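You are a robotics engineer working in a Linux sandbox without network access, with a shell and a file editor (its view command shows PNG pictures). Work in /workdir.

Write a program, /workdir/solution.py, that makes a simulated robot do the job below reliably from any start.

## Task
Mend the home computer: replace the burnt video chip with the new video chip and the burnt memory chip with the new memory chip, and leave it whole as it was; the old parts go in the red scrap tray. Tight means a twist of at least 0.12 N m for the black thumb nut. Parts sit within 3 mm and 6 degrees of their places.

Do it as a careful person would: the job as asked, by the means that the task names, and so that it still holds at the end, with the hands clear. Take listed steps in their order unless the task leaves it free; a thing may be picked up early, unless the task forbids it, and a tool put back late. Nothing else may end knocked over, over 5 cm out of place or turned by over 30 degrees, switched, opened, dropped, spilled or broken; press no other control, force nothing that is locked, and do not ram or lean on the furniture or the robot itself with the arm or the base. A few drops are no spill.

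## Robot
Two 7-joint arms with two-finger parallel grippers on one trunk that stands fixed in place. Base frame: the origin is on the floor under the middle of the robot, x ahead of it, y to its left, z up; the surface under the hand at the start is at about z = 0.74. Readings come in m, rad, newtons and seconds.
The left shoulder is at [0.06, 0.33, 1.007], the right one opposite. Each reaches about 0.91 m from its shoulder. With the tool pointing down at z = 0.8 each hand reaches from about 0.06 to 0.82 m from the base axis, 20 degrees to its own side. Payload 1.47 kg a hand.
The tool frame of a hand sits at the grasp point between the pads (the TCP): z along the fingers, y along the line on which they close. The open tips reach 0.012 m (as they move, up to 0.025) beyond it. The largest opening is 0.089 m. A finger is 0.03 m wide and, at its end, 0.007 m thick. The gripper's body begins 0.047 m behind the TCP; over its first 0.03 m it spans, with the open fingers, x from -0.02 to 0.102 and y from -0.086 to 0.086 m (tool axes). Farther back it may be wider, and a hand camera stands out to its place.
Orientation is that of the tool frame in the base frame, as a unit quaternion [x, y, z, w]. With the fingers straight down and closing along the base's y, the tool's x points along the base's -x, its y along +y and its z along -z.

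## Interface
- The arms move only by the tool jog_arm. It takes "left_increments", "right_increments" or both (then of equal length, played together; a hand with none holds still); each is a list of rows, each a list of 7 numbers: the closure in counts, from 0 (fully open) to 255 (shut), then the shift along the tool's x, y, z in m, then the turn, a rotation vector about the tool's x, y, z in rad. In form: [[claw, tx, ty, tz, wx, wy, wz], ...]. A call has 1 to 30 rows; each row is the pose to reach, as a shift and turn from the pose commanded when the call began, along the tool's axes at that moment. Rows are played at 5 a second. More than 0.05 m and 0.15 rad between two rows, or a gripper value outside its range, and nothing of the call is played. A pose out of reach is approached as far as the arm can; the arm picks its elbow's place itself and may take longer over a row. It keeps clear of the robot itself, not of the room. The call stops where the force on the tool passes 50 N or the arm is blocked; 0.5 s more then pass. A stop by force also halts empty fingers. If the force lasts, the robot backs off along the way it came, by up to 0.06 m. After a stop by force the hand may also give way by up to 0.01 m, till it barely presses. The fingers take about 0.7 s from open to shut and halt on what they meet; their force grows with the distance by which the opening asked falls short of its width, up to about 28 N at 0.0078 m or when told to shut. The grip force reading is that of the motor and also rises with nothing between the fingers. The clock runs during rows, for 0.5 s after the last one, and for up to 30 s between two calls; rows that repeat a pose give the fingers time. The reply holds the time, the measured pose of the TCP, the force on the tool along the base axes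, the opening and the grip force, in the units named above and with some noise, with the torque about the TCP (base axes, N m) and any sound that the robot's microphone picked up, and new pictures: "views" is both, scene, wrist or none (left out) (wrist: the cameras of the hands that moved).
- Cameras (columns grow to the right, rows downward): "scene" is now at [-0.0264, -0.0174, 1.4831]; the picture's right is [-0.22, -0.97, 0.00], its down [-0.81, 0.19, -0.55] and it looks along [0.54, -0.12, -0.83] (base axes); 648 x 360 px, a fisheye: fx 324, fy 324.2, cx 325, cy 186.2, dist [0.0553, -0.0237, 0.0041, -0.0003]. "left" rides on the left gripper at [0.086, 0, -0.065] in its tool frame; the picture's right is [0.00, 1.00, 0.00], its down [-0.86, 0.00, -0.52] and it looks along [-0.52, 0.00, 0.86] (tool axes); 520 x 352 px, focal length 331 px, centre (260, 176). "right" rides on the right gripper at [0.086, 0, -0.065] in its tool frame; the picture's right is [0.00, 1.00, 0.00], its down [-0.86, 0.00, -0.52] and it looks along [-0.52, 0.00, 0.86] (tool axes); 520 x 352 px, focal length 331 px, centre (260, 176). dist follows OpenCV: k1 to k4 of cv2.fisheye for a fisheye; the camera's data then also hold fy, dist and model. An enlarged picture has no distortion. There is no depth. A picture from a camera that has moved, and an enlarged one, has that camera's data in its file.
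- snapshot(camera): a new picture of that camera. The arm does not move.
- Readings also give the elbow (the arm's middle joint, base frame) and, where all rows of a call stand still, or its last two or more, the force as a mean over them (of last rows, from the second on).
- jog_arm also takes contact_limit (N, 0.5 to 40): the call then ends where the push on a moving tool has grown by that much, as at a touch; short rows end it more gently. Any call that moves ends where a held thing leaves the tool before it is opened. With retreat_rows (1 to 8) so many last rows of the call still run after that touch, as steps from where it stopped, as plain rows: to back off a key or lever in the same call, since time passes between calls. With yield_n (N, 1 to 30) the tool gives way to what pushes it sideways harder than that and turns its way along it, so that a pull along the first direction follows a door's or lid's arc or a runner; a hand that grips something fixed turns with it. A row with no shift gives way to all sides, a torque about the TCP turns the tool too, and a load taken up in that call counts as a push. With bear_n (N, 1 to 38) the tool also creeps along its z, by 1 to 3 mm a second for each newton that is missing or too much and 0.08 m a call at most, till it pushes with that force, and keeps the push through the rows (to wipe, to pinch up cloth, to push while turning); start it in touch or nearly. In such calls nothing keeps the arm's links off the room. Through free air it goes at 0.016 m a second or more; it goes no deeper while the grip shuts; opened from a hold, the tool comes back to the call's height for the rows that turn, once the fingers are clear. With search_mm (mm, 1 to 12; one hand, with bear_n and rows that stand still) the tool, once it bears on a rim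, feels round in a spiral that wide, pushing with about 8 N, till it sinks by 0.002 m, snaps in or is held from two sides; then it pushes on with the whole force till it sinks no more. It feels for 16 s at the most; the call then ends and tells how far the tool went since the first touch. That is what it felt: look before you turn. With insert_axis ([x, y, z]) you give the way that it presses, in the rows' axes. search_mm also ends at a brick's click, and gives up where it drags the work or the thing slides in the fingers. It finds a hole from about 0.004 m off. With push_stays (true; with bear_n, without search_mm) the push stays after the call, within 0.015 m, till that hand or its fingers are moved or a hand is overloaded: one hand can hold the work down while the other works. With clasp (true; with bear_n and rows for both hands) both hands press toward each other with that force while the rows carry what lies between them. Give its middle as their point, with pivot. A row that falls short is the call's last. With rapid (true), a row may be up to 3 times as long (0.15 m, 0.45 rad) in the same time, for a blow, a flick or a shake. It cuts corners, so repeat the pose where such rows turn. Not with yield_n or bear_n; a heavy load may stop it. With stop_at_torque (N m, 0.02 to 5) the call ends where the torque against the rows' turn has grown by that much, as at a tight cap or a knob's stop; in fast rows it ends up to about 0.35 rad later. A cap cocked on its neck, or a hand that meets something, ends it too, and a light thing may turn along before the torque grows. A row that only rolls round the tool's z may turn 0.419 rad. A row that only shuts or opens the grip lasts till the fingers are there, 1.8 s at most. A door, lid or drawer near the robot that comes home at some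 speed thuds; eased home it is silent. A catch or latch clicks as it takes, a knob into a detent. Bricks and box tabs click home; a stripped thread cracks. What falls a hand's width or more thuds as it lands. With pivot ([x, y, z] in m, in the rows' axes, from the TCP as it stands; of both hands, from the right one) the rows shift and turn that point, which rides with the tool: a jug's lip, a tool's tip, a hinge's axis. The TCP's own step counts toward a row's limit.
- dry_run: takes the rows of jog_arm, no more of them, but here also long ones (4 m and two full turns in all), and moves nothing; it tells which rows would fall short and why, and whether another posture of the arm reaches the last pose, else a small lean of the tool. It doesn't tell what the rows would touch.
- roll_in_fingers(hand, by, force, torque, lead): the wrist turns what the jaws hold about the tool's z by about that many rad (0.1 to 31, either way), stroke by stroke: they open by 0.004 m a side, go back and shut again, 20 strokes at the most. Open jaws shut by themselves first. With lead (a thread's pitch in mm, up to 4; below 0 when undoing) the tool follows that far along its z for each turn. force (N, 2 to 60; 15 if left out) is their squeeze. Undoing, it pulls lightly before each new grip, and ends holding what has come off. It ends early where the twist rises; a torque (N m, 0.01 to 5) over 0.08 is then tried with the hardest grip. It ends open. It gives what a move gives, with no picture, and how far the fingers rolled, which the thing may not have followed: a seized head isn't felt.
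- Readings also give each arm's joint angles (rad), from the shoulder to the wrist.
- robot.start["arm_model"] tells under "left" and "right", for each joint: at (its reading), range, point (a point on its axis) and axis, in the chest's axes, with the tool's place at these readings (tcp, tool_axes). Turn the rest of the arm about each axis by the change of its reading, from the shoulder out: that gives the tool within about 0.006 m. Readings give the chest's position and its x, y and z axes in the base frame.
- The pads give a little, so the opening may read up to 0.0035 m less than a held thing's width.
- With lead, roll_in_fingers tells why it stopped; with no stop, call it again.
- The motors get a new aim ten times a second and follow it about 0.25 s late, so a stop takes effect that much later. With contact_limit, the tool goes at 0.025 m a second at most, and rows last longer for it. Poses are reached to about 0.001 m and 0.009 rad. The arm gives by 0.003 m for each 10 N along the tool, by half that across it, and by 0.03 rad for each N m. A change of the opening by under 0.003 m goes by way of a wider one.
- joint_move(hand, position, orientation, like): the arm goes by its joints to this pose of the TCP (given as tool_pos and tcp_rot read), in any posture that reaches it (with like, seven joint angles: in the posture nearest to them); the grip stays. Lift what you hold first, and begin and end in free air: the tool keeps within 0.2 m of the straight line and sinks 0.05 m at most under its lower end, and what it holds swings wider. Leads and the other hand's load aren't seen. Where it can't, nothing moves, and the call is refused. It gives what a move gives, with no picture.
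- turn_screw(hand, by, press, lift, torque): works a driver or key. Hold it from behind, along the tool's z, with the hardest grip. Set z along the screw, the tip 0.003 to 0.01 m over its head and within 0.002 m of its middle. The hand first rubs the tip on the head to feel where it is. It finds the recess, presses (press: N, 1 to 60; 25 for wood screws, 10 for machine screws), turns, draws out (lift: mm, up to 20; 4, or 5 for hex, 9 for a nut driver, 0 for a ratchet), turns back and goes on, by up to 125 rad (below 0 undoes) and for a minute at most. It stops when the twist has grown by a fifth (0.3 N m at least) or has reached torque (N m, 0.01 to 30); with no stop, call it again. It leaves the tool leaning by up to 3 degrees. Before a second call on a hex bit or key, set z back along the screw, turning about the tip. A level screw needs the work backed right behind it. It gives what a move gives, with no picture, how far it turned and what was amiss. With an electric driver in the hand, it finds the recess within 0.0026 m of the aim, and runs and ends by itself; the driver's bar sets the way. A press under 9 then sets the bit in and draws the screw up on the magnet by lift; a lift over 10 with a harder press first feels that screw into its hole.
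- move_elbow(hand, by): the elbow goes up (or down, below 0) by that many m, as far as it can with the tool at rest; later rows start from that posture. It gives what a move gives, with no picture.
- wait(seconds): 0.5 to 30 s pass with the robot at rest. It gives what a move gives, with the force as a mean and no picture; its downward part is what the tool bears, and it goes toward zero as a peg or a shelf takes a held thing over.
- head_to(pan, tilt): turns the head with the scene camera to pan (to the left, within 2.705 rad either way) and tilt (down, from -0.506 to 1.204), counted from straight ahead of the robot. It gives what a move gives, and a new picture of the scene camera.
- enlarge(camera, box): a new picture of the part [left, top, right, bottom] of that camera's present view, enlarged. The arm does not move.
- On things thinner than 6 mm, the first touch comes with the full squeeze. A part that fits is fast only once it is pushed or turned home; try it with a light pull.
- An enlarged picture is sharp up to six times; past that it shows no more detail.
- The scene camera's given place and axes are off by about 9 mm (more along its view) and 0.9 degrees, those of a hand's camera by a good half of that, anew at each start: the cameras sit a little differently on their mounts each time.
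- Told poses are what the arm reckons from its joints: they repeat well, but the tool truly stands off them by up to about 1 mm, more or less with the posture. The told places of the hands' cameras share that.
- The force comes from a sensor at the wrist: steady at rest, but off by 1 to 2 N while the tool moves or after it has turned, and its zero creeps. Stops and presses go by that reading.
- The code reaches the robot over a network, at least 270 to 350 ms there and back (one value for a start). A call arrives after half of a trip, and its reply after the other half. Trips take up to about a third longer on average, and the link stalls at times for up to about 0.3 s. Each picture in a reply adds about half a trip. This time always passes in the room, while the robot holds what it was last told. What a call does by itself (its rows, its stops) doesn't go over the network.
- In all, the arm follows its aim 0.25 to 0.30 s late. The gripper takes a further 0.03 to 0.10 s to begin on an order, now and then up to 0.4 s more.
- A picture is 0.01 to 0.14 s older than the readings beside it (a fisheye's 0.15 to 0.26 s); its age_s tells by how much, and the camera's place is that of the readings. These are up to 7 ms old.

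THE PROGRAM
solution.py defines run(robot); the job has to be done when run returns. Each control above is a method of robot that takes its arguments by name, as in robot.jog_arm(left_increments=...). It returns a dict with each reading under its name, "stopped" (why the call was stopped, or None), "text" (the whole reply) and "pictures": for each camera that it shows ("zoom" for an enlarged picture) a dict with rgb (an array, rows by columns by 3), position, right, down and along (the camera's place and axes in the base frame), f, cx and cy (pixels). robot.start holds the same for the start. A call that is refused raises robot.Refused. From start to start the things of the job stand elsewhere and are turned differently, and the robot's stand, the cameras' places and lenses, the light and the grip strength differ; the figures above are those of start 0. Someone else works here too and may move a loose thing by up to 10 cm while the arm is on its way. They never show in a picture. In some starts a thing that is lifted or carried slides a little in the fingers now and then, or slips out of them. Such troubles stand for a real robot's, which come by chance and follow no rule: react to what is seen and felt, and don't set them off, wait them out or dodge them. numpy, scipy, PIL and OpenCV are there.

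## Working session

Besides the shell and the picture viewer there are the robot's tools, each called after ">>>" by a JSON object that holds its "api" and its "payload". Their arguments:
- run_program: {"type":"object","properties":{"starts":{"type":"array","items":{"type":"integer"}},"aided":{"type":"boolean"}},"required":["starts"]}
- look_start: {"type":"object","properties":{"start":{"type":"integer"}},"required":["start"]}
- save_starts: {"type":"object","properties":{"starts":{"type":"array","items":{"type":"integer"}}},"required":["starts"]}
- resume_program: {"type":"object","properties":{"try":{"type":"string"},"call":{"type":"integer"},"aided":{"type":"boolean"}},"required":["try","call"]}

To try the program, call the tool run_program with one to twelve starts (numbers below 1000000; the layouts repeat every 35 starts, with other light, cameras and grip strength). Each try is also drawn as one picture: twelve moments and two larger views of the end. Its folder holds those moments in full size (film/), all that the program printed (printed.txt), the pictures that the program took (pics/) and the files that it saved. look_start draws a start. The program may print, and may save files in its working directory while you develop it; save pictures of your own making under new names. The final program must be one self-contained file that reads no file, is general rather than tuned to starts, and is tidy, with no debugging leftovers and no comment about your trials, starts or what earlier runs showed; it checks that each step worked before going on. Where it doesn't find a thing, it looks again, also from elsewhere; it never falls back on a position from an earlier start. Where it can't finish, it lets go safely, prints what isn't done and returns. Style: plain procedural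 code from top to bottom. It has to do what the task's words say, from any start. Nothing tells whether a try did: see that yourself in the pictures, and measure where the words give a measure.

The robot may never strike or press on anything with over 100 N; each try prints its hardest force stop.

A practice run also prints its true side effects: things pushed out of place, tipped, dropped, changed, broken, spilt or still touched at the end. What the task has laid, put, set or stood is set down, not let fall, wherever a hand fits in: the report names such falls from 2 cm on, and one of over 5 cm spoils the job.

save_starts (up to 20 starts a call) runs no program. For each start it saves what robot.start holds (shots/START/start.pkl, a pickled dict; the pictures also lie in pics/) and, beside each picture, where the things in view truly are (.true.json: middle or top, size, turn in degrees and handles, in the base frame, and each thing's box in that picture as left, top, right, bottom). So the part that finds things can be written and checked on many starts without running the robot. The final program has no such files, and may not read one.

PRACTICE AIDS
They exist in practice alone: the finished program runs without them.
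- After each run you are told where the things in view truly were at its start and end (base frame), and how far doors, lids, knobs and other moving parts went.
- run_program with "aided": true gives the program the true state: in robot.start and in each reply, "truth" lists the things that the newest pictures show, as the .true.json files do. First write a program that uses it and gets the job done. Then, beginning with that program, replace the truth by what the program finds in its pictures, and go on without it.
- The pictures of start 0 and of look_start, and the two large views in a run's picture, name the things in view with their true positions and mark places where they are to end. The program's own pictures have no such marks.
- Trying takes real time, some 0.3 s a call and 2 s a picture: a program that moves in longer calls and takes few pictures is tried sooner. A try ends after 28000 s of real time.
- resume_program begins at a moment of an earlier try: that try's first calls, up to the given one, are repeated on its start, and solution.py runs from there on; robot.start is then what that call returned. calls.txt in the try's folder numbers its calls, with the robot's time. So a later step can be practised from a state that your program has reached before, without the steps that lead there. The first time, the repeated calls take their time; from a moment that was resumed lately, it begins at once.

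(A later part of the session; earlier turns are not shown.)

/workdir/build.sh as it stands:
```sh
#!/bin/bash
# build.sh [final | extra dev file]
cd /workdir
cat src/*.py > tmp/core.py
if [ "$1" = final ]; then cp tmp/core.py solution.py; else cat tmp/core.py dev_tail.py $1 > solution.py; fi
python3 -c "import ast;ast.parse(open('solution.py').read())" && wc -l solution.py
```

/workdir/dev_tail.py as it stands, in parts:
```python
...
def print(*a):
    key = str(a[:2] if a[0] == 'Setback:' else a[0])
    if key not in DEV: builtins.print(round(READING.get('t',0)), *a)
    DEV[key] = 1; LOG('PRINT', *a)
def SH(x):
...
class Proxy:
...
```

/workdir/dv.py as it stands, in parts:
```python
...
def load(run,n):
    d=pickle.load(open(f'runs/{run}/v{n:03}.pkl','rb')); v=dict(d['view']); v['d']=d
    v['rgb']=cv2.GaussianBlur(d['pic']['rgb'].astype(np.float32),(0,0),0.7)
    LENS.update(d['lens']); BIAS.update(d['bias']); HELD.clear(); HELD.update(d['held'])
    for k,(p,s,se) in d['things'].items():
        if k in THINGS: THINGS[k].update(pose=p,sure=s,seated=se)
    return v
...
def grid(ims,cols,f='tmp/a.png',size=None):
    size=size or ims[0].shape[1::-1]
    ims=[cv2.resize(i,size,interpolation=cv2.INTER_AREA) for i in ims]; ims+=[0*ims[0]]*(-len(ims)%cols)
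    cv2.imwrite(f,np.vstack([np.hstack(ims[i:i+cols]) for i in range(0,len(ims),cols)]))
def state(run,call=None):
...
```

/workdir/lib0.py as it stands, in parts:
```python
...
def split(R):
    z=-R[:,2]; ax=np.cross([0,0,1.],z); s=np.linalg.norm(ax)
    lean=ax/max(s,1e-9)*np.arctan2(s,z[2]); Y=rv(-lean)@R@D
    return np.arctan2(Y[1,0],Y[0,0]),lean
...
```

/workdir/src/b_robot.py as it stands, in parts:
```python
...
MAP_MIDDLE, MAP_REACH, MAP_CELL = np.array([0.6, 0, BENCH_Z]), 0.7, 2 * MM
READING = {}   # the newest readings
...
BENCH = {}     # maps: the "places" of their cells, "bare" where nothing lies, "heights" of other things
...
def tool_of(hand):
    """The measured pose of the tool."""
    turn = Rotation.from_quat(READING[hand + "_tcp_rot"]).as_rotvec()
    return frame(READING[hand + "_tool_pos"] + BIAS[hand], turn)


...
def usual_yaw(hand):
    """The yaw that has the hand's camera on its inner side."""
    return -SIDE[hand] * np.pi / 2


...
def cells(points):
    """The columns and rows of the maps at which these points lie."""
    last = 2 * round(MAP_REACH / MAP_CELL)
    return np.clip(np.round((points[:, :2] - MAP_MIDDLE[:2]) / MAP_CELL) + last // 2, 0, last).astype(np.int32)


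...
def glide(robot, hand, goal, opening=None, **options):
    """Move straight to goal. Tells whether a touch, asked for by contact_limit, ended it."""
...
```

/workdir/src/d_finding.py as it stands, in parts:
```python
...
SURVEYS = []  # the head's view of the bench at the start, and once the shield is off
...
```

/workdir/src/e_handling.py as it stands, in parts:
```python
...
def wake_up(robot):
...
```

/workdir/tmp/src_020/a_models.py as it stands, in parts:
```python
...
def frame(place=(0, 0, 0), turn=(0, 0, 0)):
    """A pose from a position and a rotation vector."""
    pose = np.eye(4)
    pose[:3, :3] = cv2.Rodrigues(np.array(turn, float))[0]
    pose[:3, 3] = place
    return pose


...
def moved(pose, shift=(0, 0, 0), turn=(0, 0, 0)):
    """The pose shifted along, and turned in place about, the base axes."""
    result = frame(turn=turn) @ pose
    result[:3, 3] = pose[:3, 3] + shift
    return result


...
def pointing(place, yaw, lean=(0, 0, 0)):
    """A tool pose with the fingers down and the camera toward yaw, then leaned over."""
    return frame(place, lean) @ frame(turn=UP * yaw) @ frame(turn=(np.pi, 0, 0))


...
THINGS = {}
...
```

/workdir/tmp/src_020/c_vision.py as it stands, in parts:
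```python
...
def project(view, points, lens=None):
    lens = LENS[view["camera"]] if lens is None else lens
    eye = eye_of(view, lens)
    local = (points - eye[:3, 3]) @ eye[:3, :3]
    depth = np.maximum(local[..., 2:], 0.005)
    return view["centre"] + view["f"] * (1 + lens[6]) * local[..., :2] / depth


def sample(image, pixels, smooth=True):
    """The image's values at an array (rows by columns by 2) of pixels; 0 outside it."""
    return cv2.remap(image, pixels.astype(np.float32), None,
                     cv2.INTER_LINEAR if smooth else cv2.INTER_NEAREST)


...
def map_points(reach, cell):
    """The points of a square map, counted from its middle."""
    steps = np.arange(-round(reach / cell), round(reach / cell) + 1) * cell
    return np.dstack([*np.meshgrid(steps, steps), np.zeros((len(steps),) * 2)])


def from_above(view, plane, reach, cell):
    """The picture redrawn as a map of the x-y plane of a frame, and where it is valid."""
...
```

View /workdir/runs/020_start50/film.png

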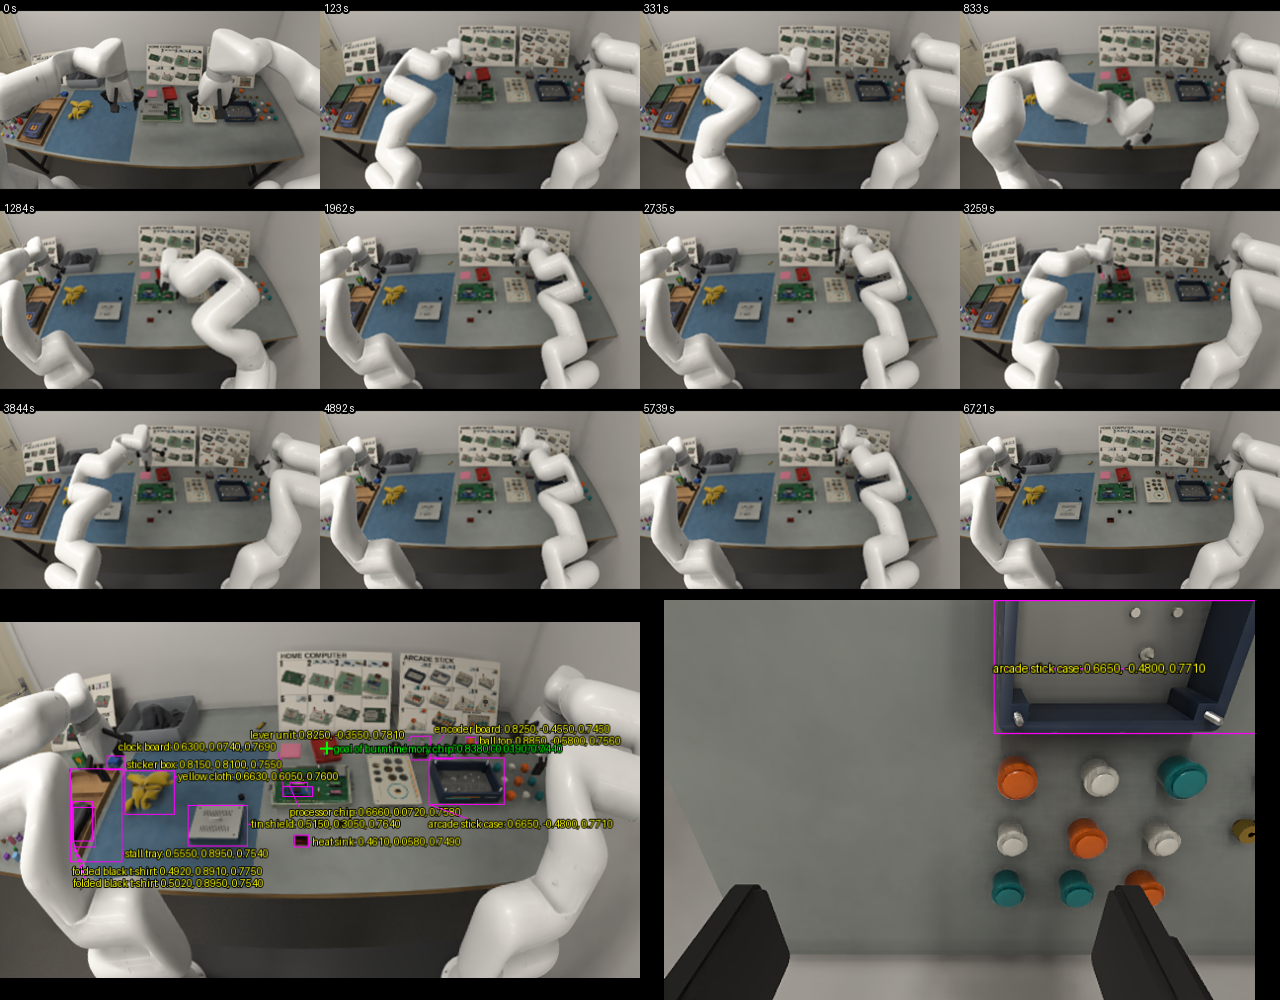

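```bash
cd /workdir && cat > tmp/l1.py <<'EOF'
import json,glob,numpy as np
rows=[]
for s in range(35):
    T={}
    for f in glob.glob(f'shots/{s}/**/*.true.json',recursive=True):
        d=json.load(open(f)); d=d if isinstance(d,list) else d.get('things',d)
        for t in d: T.setdefault(t['name'],t)
    if s==0: print({k:(v.get('centre'),v.get('size')) for k,v in T.items()})
    c=np.array(T['tin shield']['centre'])
    print(s,c[:2],{k[:14]:tuple(np.round((np.array(v['centre'])-c)[:2]*1000).astype(int).tolist()) for k,v in T.items() if 'centre' in v and not any(w in k for w in ('nut','shield','goal','burnt','sink','clock','computer','socket','stud'))})
EOF
python3 tmp/l1.py | cut -c1-420
```

```text
{'tin shield': ([0.665, 0.018, 0.777], [0.148, 0.12, 0.048]), 'new video chip': ([0.53, -0.008, 0.745], [0.051, 0.016, 0.009]), 'new memory chip': ([0.854, 0.099, 0.75], [0.036, 0.016, 0.009]), 'sound chip': ([0.627, -0.096, 0.758], [0.036, 0.016, 0.009]), 'system chip': ([0.663, -0.096, 0.758], [0.036, 0.016, 0.009]), 'black thumb nut': ([0.713, 0.08, 0.791], [0.02, 0.02, 0.016]), 'scrap': (None, [0.119, 0.084]), 'c
0 [0.665 0.018] {'new video chip': (-135, -26), 'new memory chi': (189, 81), 'sound chip': (-38, -114), 'system chip': (-2, -114), 'control panel': (25, -303), 'panel rest': (25, -303)}
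1 [0.665 0.068] {'new video chip': (-164, -67), 'new memory chi': (70, 190), 'sound chip': (-38, -114), 'system chip': (-2, -114), 'control panel': (25, -303), 'panel rest': (25, -303)}
2 [0.615 0.018] {'new video chip': (219, 81), 'new memory chi': (138, 36), 'sound chip': (-38, -114), 'system chip': (-2, -114), 'control panel': (25, -303), 'panel rest': (25, -303)}
3 [0.565 0.018] {'new video chip': (131, 56), 'new memory chi': (-180, -32), 'sound chip': (-38, -114), 'system chip': (-2, -114), 'control panel': (25, -303), 'panel rest': (25, -303), 'arcade stick c': (0, -548), 'lever unit': (160, -423), 'chip pad': (185, 51), 'dust washer': (195, -343)}
4 [0.615 0.068] {'new video chip': (83, 135), 'new memory chi': (-121, 28), 'sound chip': (-38, -114), 'system chip': (-2, -114), 'control panel': (25, -303)}
5 [ 0.565 -0.032] {'new video chip': (114, 136), 'new memory chi': (78, -194), 'sound chip': (-38, -114), 'system chip': (-2, -114), 'control panel': (25, -303), 'panel rest': (25, -303), 'red scrap tray': (175, -103)}
6 [ 0.565 -0.082] {'new video chip': (232, 13), 'new memory chi': (134, 74), 'sound chip': (-38, -114), 'system chip': (-2, -114), 'control panel': (25, -303), 'panel rest': (25, -303), 'red scrap tray': (134, -141)}
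7 [0.665 0.018] {'new video chip': (124, 114), 'new memory chi': (-65, 132), 'sound chip': (-38, -114), 'system chip': (-2, -114)}
8 [0.565 0.118] {'new video chip': (223, 100), 'new memory chi': (132, -10), 'sound chip': (-38, -114), 'system chip': (-2, -114), 'control panel': (25, -303), 'panel rest': (25, -303)}
9 [ 0.615 -0.032] {'new video chip': (205, 16), 'new memory chi': (104, 204), 'sound chip': (-38, -114), 'system chip': (-2, -114), 'control panel': (25, -303), 'panel rest': (25, -303)}
10 [0.615 0.018] {'new video chip': (202, 5), 'new memory chi': (156, 120), 'sound chip': (-38, -114), 'system chip': (-2, -114), 'yellow cloth': (-2, 537)}
11 [0.665 0.118] {'new video chip': (143, 66), 'new memory chi': (123, 194), 'sound chip': (-38, -114), 'system chip': (-2, -114), 'control panel': (25, -303), 'panel rest': (25, -303)}
12 [0.665 0.068] {'new video chip': (102, -161), 'new memory chi': (99, 131), 'sound chip': (-38, -114), 'system chip': (-2, -114), 'control panel': (25, -303), 'panel rest': (25, -303)}
13 [0.615 0.018] {'new video chip': (94, 167), 'new memory chi': (215, 64), 'sound chip': (-38, -114), 'system chip': (-2, -114), 'control panel': (25, -303), 'panel rest': (25, -303)}
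14 [0.615 0.018] {'new video chip': (79, 183), 'new memory chi': (84, -203), 'sound chip': (-38, -114), 'system chip': (-2, -114), 'control panel': (25, -303), 'panel rest': (25, -303)}
15 [0.665 0.068] {'new video chip': (235, 128), 'new memory chi': (40, 213), 'sound chip': (-38, -114), 'system chip': (-2, -114), 'control panel': (25, -303), 'panel rest': (25, -303)}
16 [ 0.665 -0.032] {'new video chip': (76, 116), 'new memory chi': (-131, 71), 'sound chip': (-38, -114), 'system chip': (-2, -114), 'control panel': (25, -303), 'panel rest': (25, -303)}
17 [ 0.565 -0.032] {'new video chip': (5, 134), 'new memory chi': (-120, 8), 'sound chip': (-38, -114), 'system chip': (-2, -114), 'control panel': (25, -303), 'panel rest': (25, -303)}
18 [0.615 0.118] {'new video chip': (99, 59), 'new memory chi': (100, -101), 'sound chip': (-38, -114), 'system chip': (-2, -114), 'control panel': (25, -303), 'panel rest': (25, -303), 'arcade stick c': (0, -548)}
19 [ 0.615 -0.082] {'new video chip': (244, 76), 'new memory chi': (75, 127), 'sound chip': (-38, -114), 'system chip': (-2, -114), 'control panel': (25, -303), 'panel rest': (25, -303), 'yellow cloth': (-2, 537)}
20 [0.615 0.118] {'new video chip': (235, 36), 'new memory chi': (104, 124), 'sound chip': (-38, -114), 'system chip': (-2, -114), 'control panel': (25, -303), 'panel rest': (25, -303)}
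21 [0.665 0.018] {'new video chip': (166, 76), 'new memory chi': (108, -70), 'sound chip': (-38, -114), 'system chip': (-2, -114), 'control panel': (25, -303), 'panel rest': (25, -303)}
22 [0.665 0.118] {'new video chip': (58, 154), 'new memory chi': (152, 139), 'sound chip': (-38, -114), 'system chip': (-2, -114), 'control panel': (25, -303), 'panel rest': (25, -303)}
23 [0.615 0.068] {'new video chip': (171, 107), 'new memory chi': (-19, 110), 'sound chip': (-38, -114), 'system chip': (-2, -114), 'control panel': (25, -303), 'panel rest': (25, -303), 'chip pad': (175, 37)}
24 [ 0.565 -0.032] {'new video chip': (-145, 37), 'new memory chi': (-131, -52), 'sound chip': (-38, -114), 'system chip': (-2, -114), 'control panel': (25, -303), 'panel rest': (25, -303)}
25 [ 0.565 -0.032] {'new video chip': (85, 218), 'new memory chi': (155, 115), 'sound chip': (-38, -114), 'system chip': (-2, -114), 'control panel': (25, -303), 'panel rest': (25, -303), 'chip pad': (175, 37)}
26 [ 0.565 -0.082] {'new video chip': (66, 169), 'new memory chi': (-55, 180), 'sound chip': (-38, -114), 'system chip': (-2, -114), 'control panel': (25, -303), 'panel rest': (25, -303), 'red scrap tray': (175, -103), 'dust washer': (195, -343), 'washer stand': (195, -343), 'lever unit': (160, -423), 'chip pad': (175, 37)}
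27 [0.565 0.018] {'new video chip': (210, 141), 'new memory chi': (-151, -94), 'sound chip': (-38, -114), 'system chip': (-2, -114), 'control panel': (25, -303), 'panel rest': (25, -303), 'chip pad': (175, 37)}
28 [0.665 0.068] {'new video chip': (133, 131), 'new memory chi': (139, 238), 'sound chip': (-38, -114), 'system chip': (-2, -114)}
29 [0.615 0.118] {'new video chip': (-138, 38), 'new memory chi': (86, 162), 'sound chip': (-38, -114), 'system chip': (-2, -114), 'control panel': (25, -303), 'panel rest': (25, -303), 'chip pad': (175, 37), 'yellow cloth': (-2, 537), 'arcade stick c': (0, -548)}
30 [0.615 0.068] {'new video chip': (-42, 170), 'new memory chi': (22, 210), 'sound chip': (-38, -114), 'system chip': (-2, -114), 'yellow cloth': (-2, 537), 'control panel': (25, -303), 'panel rest': (25, -303), 'chip pad': (175, 37)}
31 [0.565 0.018] {'new video chip': (219, -6), 'new memory chi': (5, 160), 'sound chip': (-38, -114), 'system chip': (-2, -114), 'control panel': (25, -303), 'panel rest': (25, -303), 'lever unit': (160, -423), 'dust washer': (195, -343), 'washer stand': (195, -343), 'arcade stick c': (0, -548), 'encoder board': (160, -523)}
32 [ 0.665 -0.082] {'new video chip': (-15, 155), 'new memory chi': (-142, -120), 'sound chip': (-38, -114), 'system chip': (-2, -114), 'control panel': (25, -303)}
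33 [0.665 0.118] {'new video chip': (114, 102), 'new memory chi': (238, 104), 'sound chip': (-38, -114), 'system chip': (-2, -114), 'control panel': (25, -303)}
34 [0.565 0.068] {'new video chip': (246, 12), 'new memory chi': (102, 101), 'sound chip': (-38, -114), 'system chip': (-2, -114), 'control panel': (25, -303), 'panel rest': (25, -303), 'arcade stick c': (0, -548), 'lever unit': (160, -423), 'dust washer': (195, -343), 'washer stand': (195, -343), 'red scrap tray': (157, -109)}
```

```bash
cd /workdir && cat > tmp/l2.py <<'EOF'
exec(open('dv.py').read())
ims=[]
for r in sorted(glob.glob('runs/020_*'))+sorted(glob.glob('runs/019_*')):
    r=r.split('/')[1]; state(r); v=SURVEYS[0]; c=THINGS['computer']['pose']
    pts=map_points(MAP_REACH,MAP_CELL)+MAP_MIDDLE
    im=sample(v['rgb'],project(v,pts))[:,:,::-1].copy()
    _,valid=from_above(v,frame(MAP_MIDDLE),MAP_REACH,MAP_CELL)
    cl=cv2.morphologyEx(valid & ~BENCH["bare"], cv2.MORPH_OPEN, np.ones((17, 17)))
    im[...,2]+=60*cl; im[...,1]+=40*BENCH['bare']
    q=cells(c[:3,3]+np.array([[0.266,-0.3,0],[0.266,0.09,0],[0.45,0.09,0],[0.45,0.4,0]]))
    im=np.clip(im*1.3,0,255).astype('u1'); cv2.polylines(im,[q],False,(0,255,255),1)
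    x,y=cells(c[None,:3,3])[0]
    ims.append(np.ascontiguousarray(im[y-150:y+230,x:x+250].transpose(1,0,2)[::-1,::-1]))
grid(ims,4)
EOF
python3 tmp/l2.py
```

```text
(no output)
```

View /workdir/tmp/a.png

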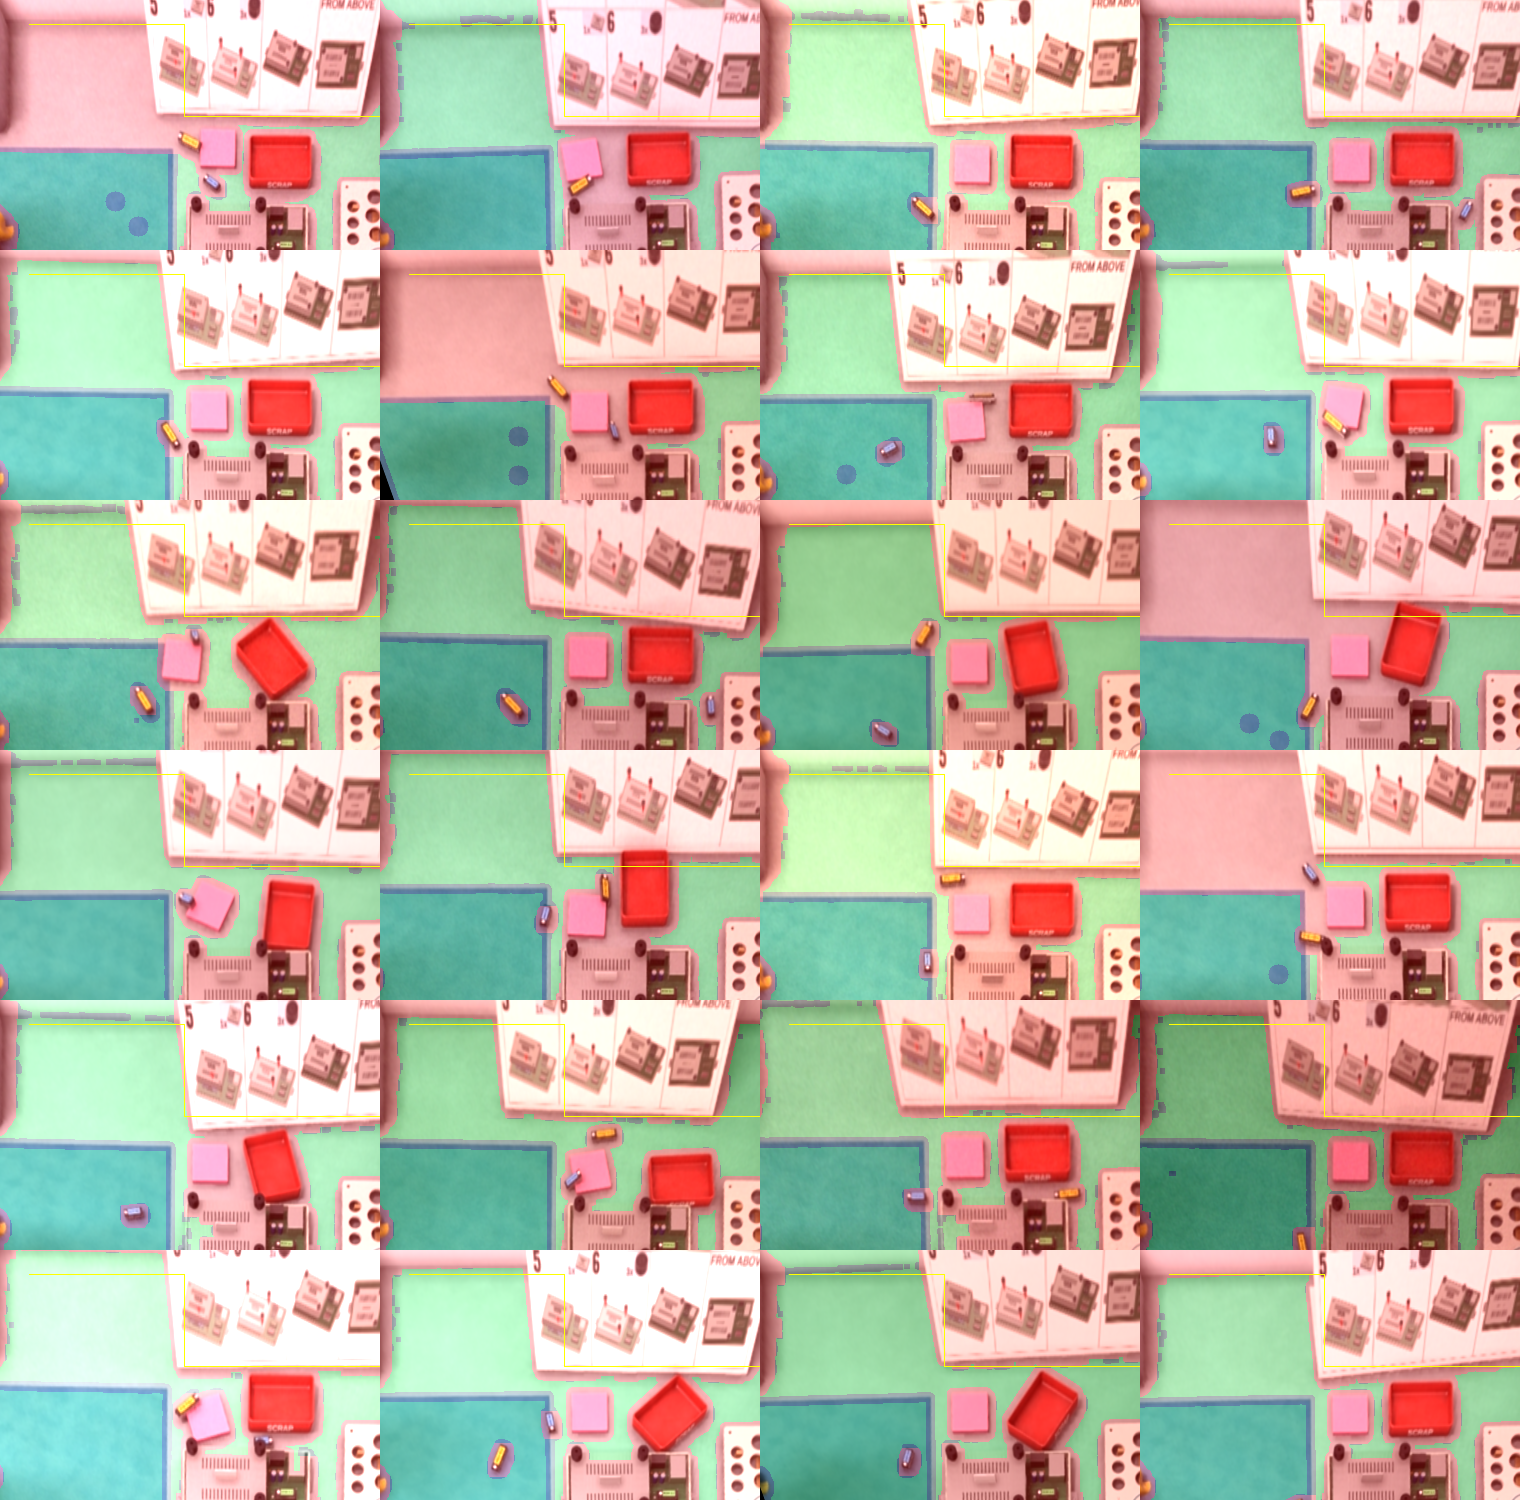

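>>> {"api": "save_starts", "payload": {"starts": [734,769,804,839,874,909,944,979,719,754,789,824,859,894,720,755,790,706,741,776]}}

```text
shots/734: start.pkl, pics/000_scene.true.json, pics/000_right.true.json, pics/000_left.true.json
shots/769: start.pkl, pics/000_scene.true.json, pics/000_right.true.json, pics/000_left.true.json
shots/804: start.pkl, pics/000_scene.true.json, pics/000_right.true.json, pics/000_left.true.json
shots/839: start.pkl, pics/000_scene.true.json, pics/000_right.true.json, pics/000_left.true.json
shots/874: start.pkl, pics/000_scene.true.json, pics/000_right.true.json, pics/000_left.true.json
shots/909: start.pkl, pics/000_scene.true.json, pics/000_right.true.json, pics/000_left.true.json
shots/944: start.pkl, pics/000_scene.true.json, pics/000_right.true.json, pics/000_left.true.json
shots/979: start.pkl, pics/000_scene.true.json, pics/000_right.true.json, pics/000_left.true.json
shots/719: start.pkl, pics/000_scene.true.json, pics/000_right.true.json, pics/000_left.true.json
shots/754: start.pkl, pics/000_scene.true.json, pics/000_right.true.json, pics/000_left.true.json
shots/789: start.pkl, pics/000_scene.true.json, pics/000_right.true.json, pics/000_left.true.json
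shots/824: start.pkl, pics/000_scene.true.json, pics/000_right.true.json, pics/000_left.true.json
shots/859: start.pkl, pics/000_scene.true.json, pics/000_right.true.json, pics/000_left.true.json
shots/894: start.pkl, pics/000_scene.true.json, pics/000_right.true.json, pics/000_left.true.json
shots/720: start.pkl, pics/000_scene.true.json, pics/000_right.true.json, pics/000_left.true.json
shots/755: start.pkl, pics/000_scene.true.json, pics/000_right.true.json, pics/000_left.true.json
shots/790: start.pkl, pics/000_scene.true.json, pics/000_right.true.json, pics/000_left.true.json
shots/706: start.pkl, pics/000_scene.true.json, pics/000_right.true.json, pics/000_left.true.json
shots/741: start.pkl, pics/000_scene.true.json, pics/000_right.true.json, pics/000_left.true.json
shots/776: start.pkl, pics/000_scene.true.json, pics/000_right.true.json, pics/000_left.true.json
```

```bash
cd /workdir && cat > x_sheet.py <<'EOF'

def run(robot):
    robot = Proxy(robot)
    wake_up(robot)
    h = 'left'
    glide(robot, h, pointing((0.6, 0.03, 0.92), usual_yaw(h)), 0.0)
    goal = pointing((0.78, 0.03, 0.81), usual_yaw(h), (-0.36, -0.9, 0))
    glide(robot, h, goal, 0.0)
    t = glide(robot, h, moved(goal, (0.12, 0, -0.02)), contact_limit=3)
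    print('touched', t, SH(tool_of(h)), READING['left_force'])
    robot.snapshot(camera=h)
EOF
./build.sh x_sheet.py
```

```text
1853 solution.py
```

>>> {"api": "run_program", "payload": {"starts": [43], "aided": true}}

```text
start 43: the program ran to its end; ended at 10 s after 4 calls; force stops 0; side effects: none; picture: runs/022_start43/film.png
truly, at the start (base frame, m): tin shield middle [0.565, 0.118, 0.777], turned -90.0 degrees; new video chip middle [0.788, 0.218, 0.745], turned -140.0 degrees; new memory chip middle [0.697, 0.109, 0.748], turned -164.0 degrees; sound chip middle [0.527, 0.004, 0.758], turned -90.0 degrees; system chip middle [0.563, 0.004, 0.758], turned -90.0 degrees; black thumb nut middle [0.613, 0.18, 0.791], turned -90.0 degrees; black thumb nut middle [0.613, 0.056, 0.791], turned -90.0 degrees; black thumb nut middle [0.517, 0.056, 0.791], turned -90.0 degrees; scrap top [0.74, 0.015, 0.744], turned -90.0 degrees; control panel middle [0.59, -0.185, 0.753], turned 0.0 degrees; panel rest middle [0.59, -0.185, 0.746], turned 0.0 degrees; arcade stick case middle [0.565, -0.43, 0.771], turned -90.0 degrees; lever unit middle [0.725, -0.305, 0.781], turned -90.0 degrees; dust washer middle [0.76, -0.225, 0.751], turned 90.0 degrees; washer stand middle [0.76, -0.225, 0.747], turned 90.0 degrees; red scrap tray middle [0.74, 0.015, 0.751], turned -90.0 degrees
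truly, at the end (base frame, m): tin shield middle [0.565, 0.118, 0.777], turned -90.0 degrees; sound chip middle [0.527, 0.004, 0.758], turned -90.0 degrees; system chip middle [0.563, 0.004, 0.758], turned -90.0 degrees; black thumb nut middle [0.613, 0.056, 0.791], turned -90.0 degrees; black thumb nut middle [0.517, 0.056, 0.791], turned -90.0 degrees; scrap top [0.74, 0.015, 0.744], turned -90.0 degrees; home computer leaflet middle [0.938, 0.008, 0.873], turned -90.0 degrees; red scrap tray middle [0.74, 0.015, 0.751], turned -90.0 degrees; chip pad middle [0.74, 0.155, 0.744], turned -90.0 degrees; dust washer middle [0.76, -0.225, 0.751], turned 90.0 degrees; washer stand middle [0.76, -0.225, 0.747], turned 90.0 degrees; control panel middle [0.59, -0.185, 0.753], turned 0.0 degrees; panel rest middle [0.59, -0.185, 0.746], turned 0.0 degrees; lever unit middle [0.725, -0.305, 0.781], turned -90.0 degrees; arcade stick case middle [0.565, -0.43, 0.771], turned -90.0 degrees
10 touched True (838.3 30.5 801.7 y-99.1 t-55.6) [-0.1, 0.0, 0.2]
```

```bash
cd /workdir && cat runs/022_start43/moves.txt | cut -c1-330; cat > tmp/l3.py <<'EOF'
import json,glob,numpy as np,pickle,cv2
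ims=[]
for s in [734, 769, 804, 839, 874, 909, 944, 979, 719, 754, 789, 824, 859, 894, 720, 755, 790, 706, 741, 776]:
    d=json.load(open(f'shots/{s}/pics/000_scene.true.json')); d=d if isinstance(d,list) else d.get('things',d)
    T={t['name']:t for t in d}
    t=T.get('new video chip'); print(s,t and t['centre'],T.get('home computer leaflet'))
    im=cv2.imread(f'shots/{s}/pics/000_scene.png')
    if t:
        b=[v for k,v in t.items() if 'box' in k][0]; x,y=(b[0]+b[2])/2,(b[1]+b[3])/2
        ims.append(cv2.resize(cv2.getRectSubPix(im,(60,50),(x,y)),None,fx=4,fy=4,interpolation=cv2.INTER_CUBIC))
ims+=[0*ims[0]]*(-len(ims)%5)
cv2.imwrite('tmp/a.png',np.vstack([np.hstack(ims[i:i+5]) for i in range(0,len(ims),5)]))
for r in sorted(glob.glob('runs/020_*'))[:8]:
    for n in (2,3,4):
        d=pickle.load(open(r+'/v%03d.pkl'%n,'rb'))
        x=[t for t in d['truth'] if 'computer leaflet' in t['name']]; c=[t for t in d['truth'] if 'tin sh' in t['name']]
        if x and c: print(r,np.array(x[0]['centre'])-c[0]['centre'],x[0]['size'],x[0].get('yaw')); break
EOF
python3 tmp/l3.py
```

```text
1 3.7 l 11 255  (600.6 29.7 921.6 y-90.2 t-0.1) F [-0.2, 0.8, -1.4] Mz 0.07 op 0.0 19.6 j 0.9 0.6 -0.5 1.4 0.3 1.2 -1.2 
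2 6.0 l 7 255  (780.4 29.5 813.4 y-99.0 t-55.7) F [1.0, 0.4, -1.1] Mz -0.06 op 0.0 19.3 j 0.3 1.0 0.2 1.5 0.5 -0.4 -1.7 
3 9.6 l 3 255 {'contact_limit': 3} (838.3 30.5 801.7 y-99.1 t-55.6) F [-0.1, 0.0, 0.2] Mz 0.01 op 0.0 18.9 j 0.4 1.2 0.1 1.1 0.4 -0.2 -1.7 stopped in row 2 (left hand): TOUCH
734 [0.811, 0.08, 0.745] None
769 [0.811, 0.08, 0.745] None
804 [0.811, 0.08, 0.745] None
839 [0.811, 0.08, 0.745] None
874 [0.811, 0.08, 0.745] None
909 [0.811, 0.08, 0.745] None
944 [0.811, 0.08, 0.745] None
979 [0.811, 0.08, 0.745] None
719 [0.859, -0.006, 0.745] None
754 [0.859, -0.006, 0.745] NoneTraceback (most recent call last):
  File "/workdir/tmp/l3.py", line 9, in <module>
    b=[v for k,v in t.items() if 'box' in k][0]; x,y=(b[0]+b[2])/2,(b[1]+b[3])/2
      ~~~~~~~~~~~~~~~~~~~~~~~~~~~~~~~~~~~~~~^^^
IndexError: list index out of range
```

View /workdir/tmp/a.png

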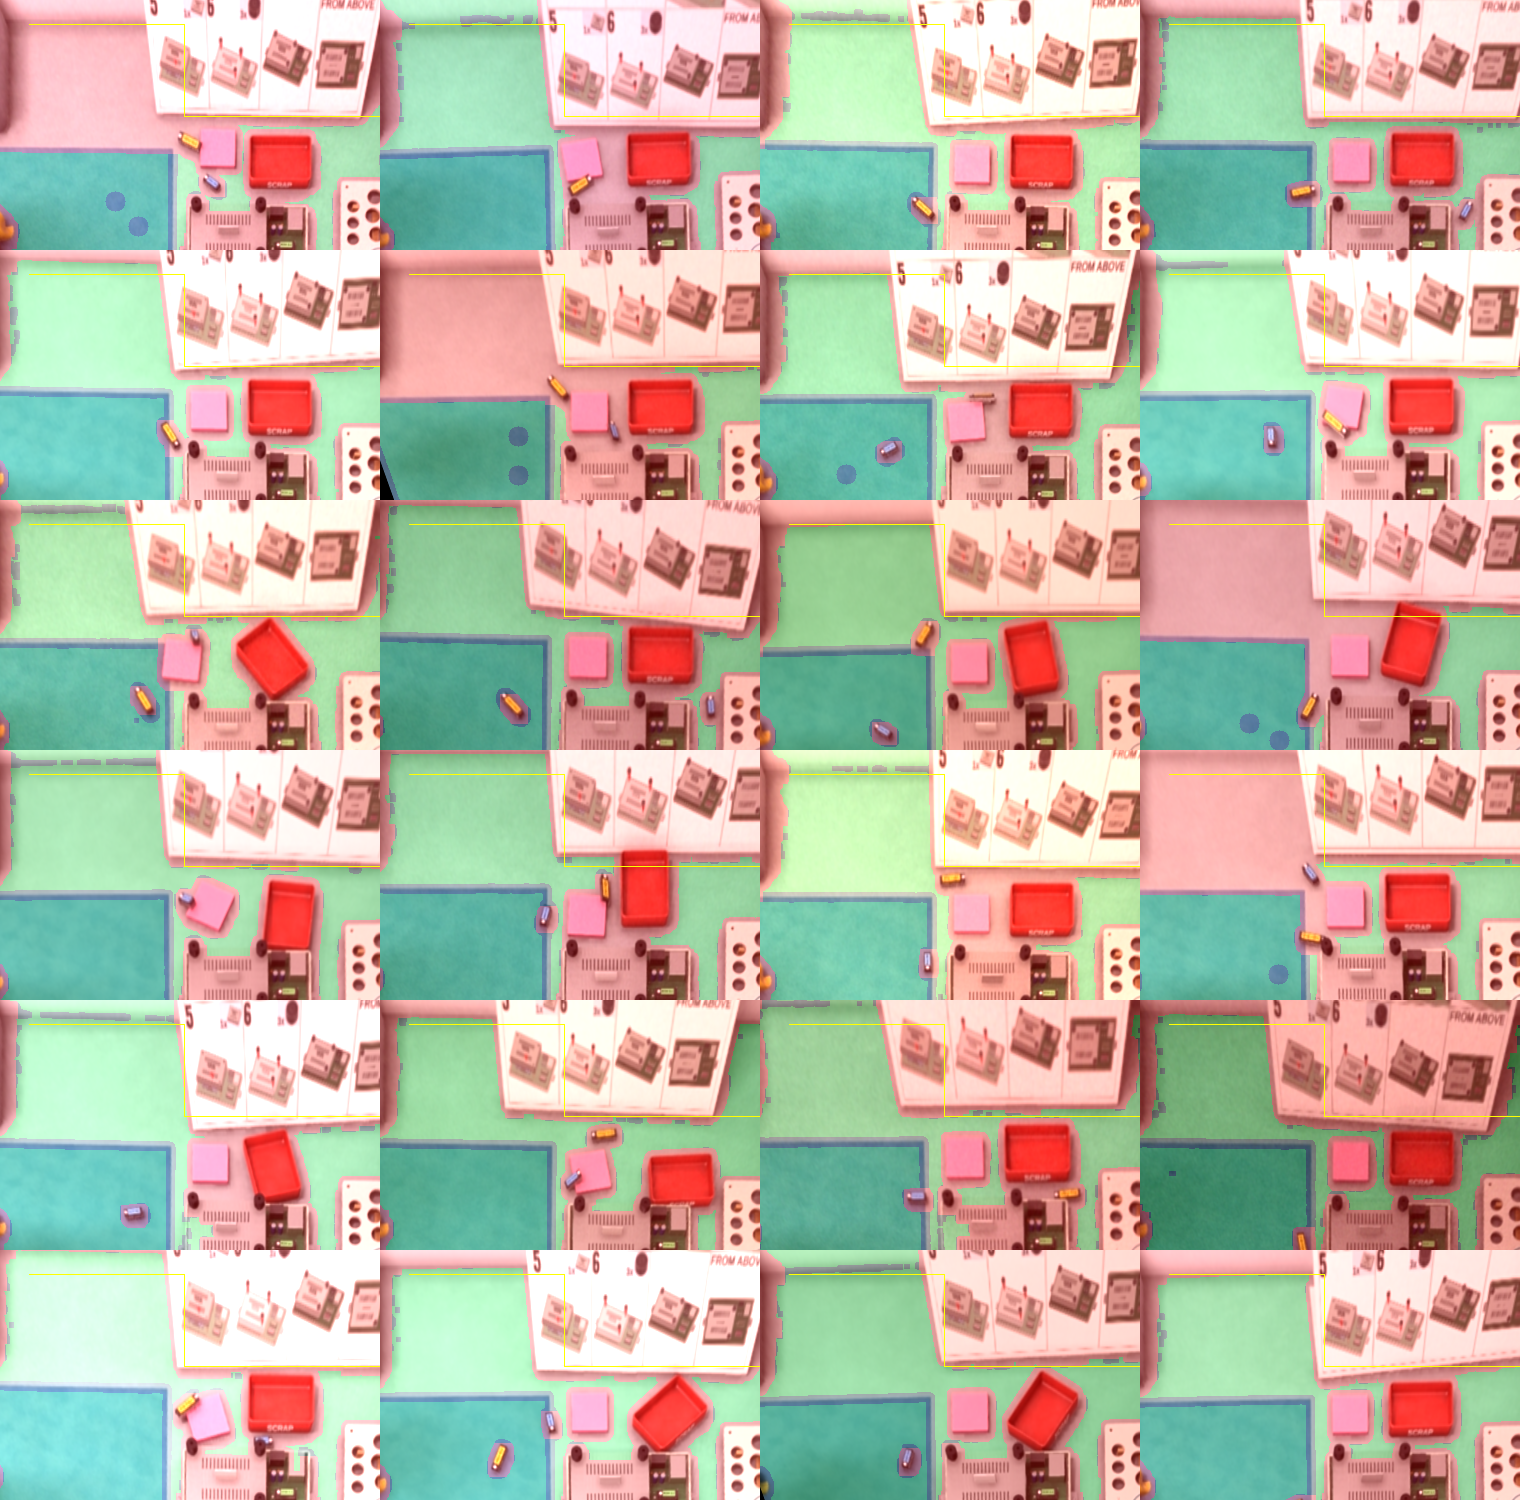

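```bash
cd /workdir && cat > tmp/l3.py <<'EOF'
import json,glob,numpy as np,pickle,cv2
out=[]
for r in sorted(glob.glob('runs/0[12]*_*')):
    for n in (2,3,4):
        try: d=pickle.load(open(r+'/v%03d.pkl'%n,'rb'))
        except Exception: continue
        x=[t for t in d['truth'] or [] if 'computer leaflet' in t['name']]; c=[t for t in d['truth'] or [] if 'tin sh' in t['name']]
        if x and c:
            s=int(r.split('start')[1]); out.append((s%35,s,tuple(np.round(1000*(np.array(x[0]['centre'])-c[0]['centre'])).tolist()),tuple(x[0]['size']),x[0].get('yaw'))); break
for o in sorted(set(out)): print(*o)
EOF
python3 tmp/l3.py | awk '{print $1,$2,$3,$4,$5,$9}' | column -c 200; python3 tmp/l3.py | head -1
```

```text
bash: column: command not found
```

```bash
cd /workdir && cat > tmp/l3.py <<'EOF'
import json,glob,numpy as np,pickle,cv2
out=[]
for r in sorted(glob.glob('runs/019_*')+glob.glob('runs/020_*')+glob.glob('runs/018_*')+glob.glob('runs/015_*')):
    for f in sorted(glob.glob(r+'/v*.pkl'))[20:70:2]:
        d=pickle.load(open(f,'rb'))
        x=[t for t in d['truth'] or [] if 'computer leaflet' in t['name']]
        if x:
            s=int(r.split('start')[1]); out.append((s%35,s,tuple(np.round(1000*(np.array(x[0]['centre'])-d['things']['computer'][0][:3,3])).tolist()),tuple(x[0]['size']),x[0].get('yaw'))); break
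for o in sorted(set(out)): print(*o)
EOF
python3 tmp/l3.py
```

```text
0 0 (373.0, -98.0, 133.0) (0.42, 0.193, 0.265) -92.0
1 36 (356.0, -130.0, 133.0) (0.42, 0.193, 0.265) -85.0
2 37 (376.0, -62.0, 133.0) (0.42, 0.193, 0.265) -91.0
4 39 (365.0, -78.0, 133.0) (0.42, 0.193, 0.265) -86.0
5 40 (364.0, -83.0, 133.0) (0.42, 0.193, 0.265) -90.0
6 41 (377.0, 2.0, 133.0) (0.42, 0.193, 0.265) -91.0
7 42 (367.0, -99.0, 133.0) (0.42, 0.193, 0.265) -86.0
8 43 (368.0, -111.0, 133.0) (0.42, 0.193, 0.265) -90.0
9 44 (343.0, -35.0, 133.0) (0.42, 0.193, 0.265) -89.0
10 10 (374.0, -113.0, 133.0) (0.42, 0.193, 0.265) -90.0
11 46 (362.0, -87.0, 133.0) (0.42, 0.193, 0.265) -92.0
12 47 (374.0, -51.0, 133.0) (0.42, 0.193, 0.265) -90.0
13 48 (369.0, -47.0, 133.0) (0.42, 0.193, 0.265) -89.0
14 49 (354.0, -67.0, 133.0) (0.42, 0.193, 0.265) -96.0
15 50 (376.0, -125.0, 133.0) (0.42, 0.193, 0.265) -91.0
16 51 (382.0, -103.0, 133.0) (0.42, 0.193, 0.265) -90.0
17 52 (350.0, -33.0, 133.0) (0.42, 0.193, 0.265) -94.0
19 19 (367.0, -100.0, 133.0) (0.42, 0.193, 0.265) -90.0
21 56 (352.0, -111.0, 133.0) (0.42, 0.193, 0.265) -88.0
25 60 (352.0, -71.0, 133.0) (0.42, 0.193, 0.265) -92.0
29 64 (381.0, -115.0, 133.0) (0.42, 0.193, 0.265) -89.0
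32 67 (365.0, -101.0, 133.0) (0.42, 0.193, 0.265) -85.0
33 33 (374.0, -113.0, 133.0) (0.42, 0.193, 0.265) -90.0
```

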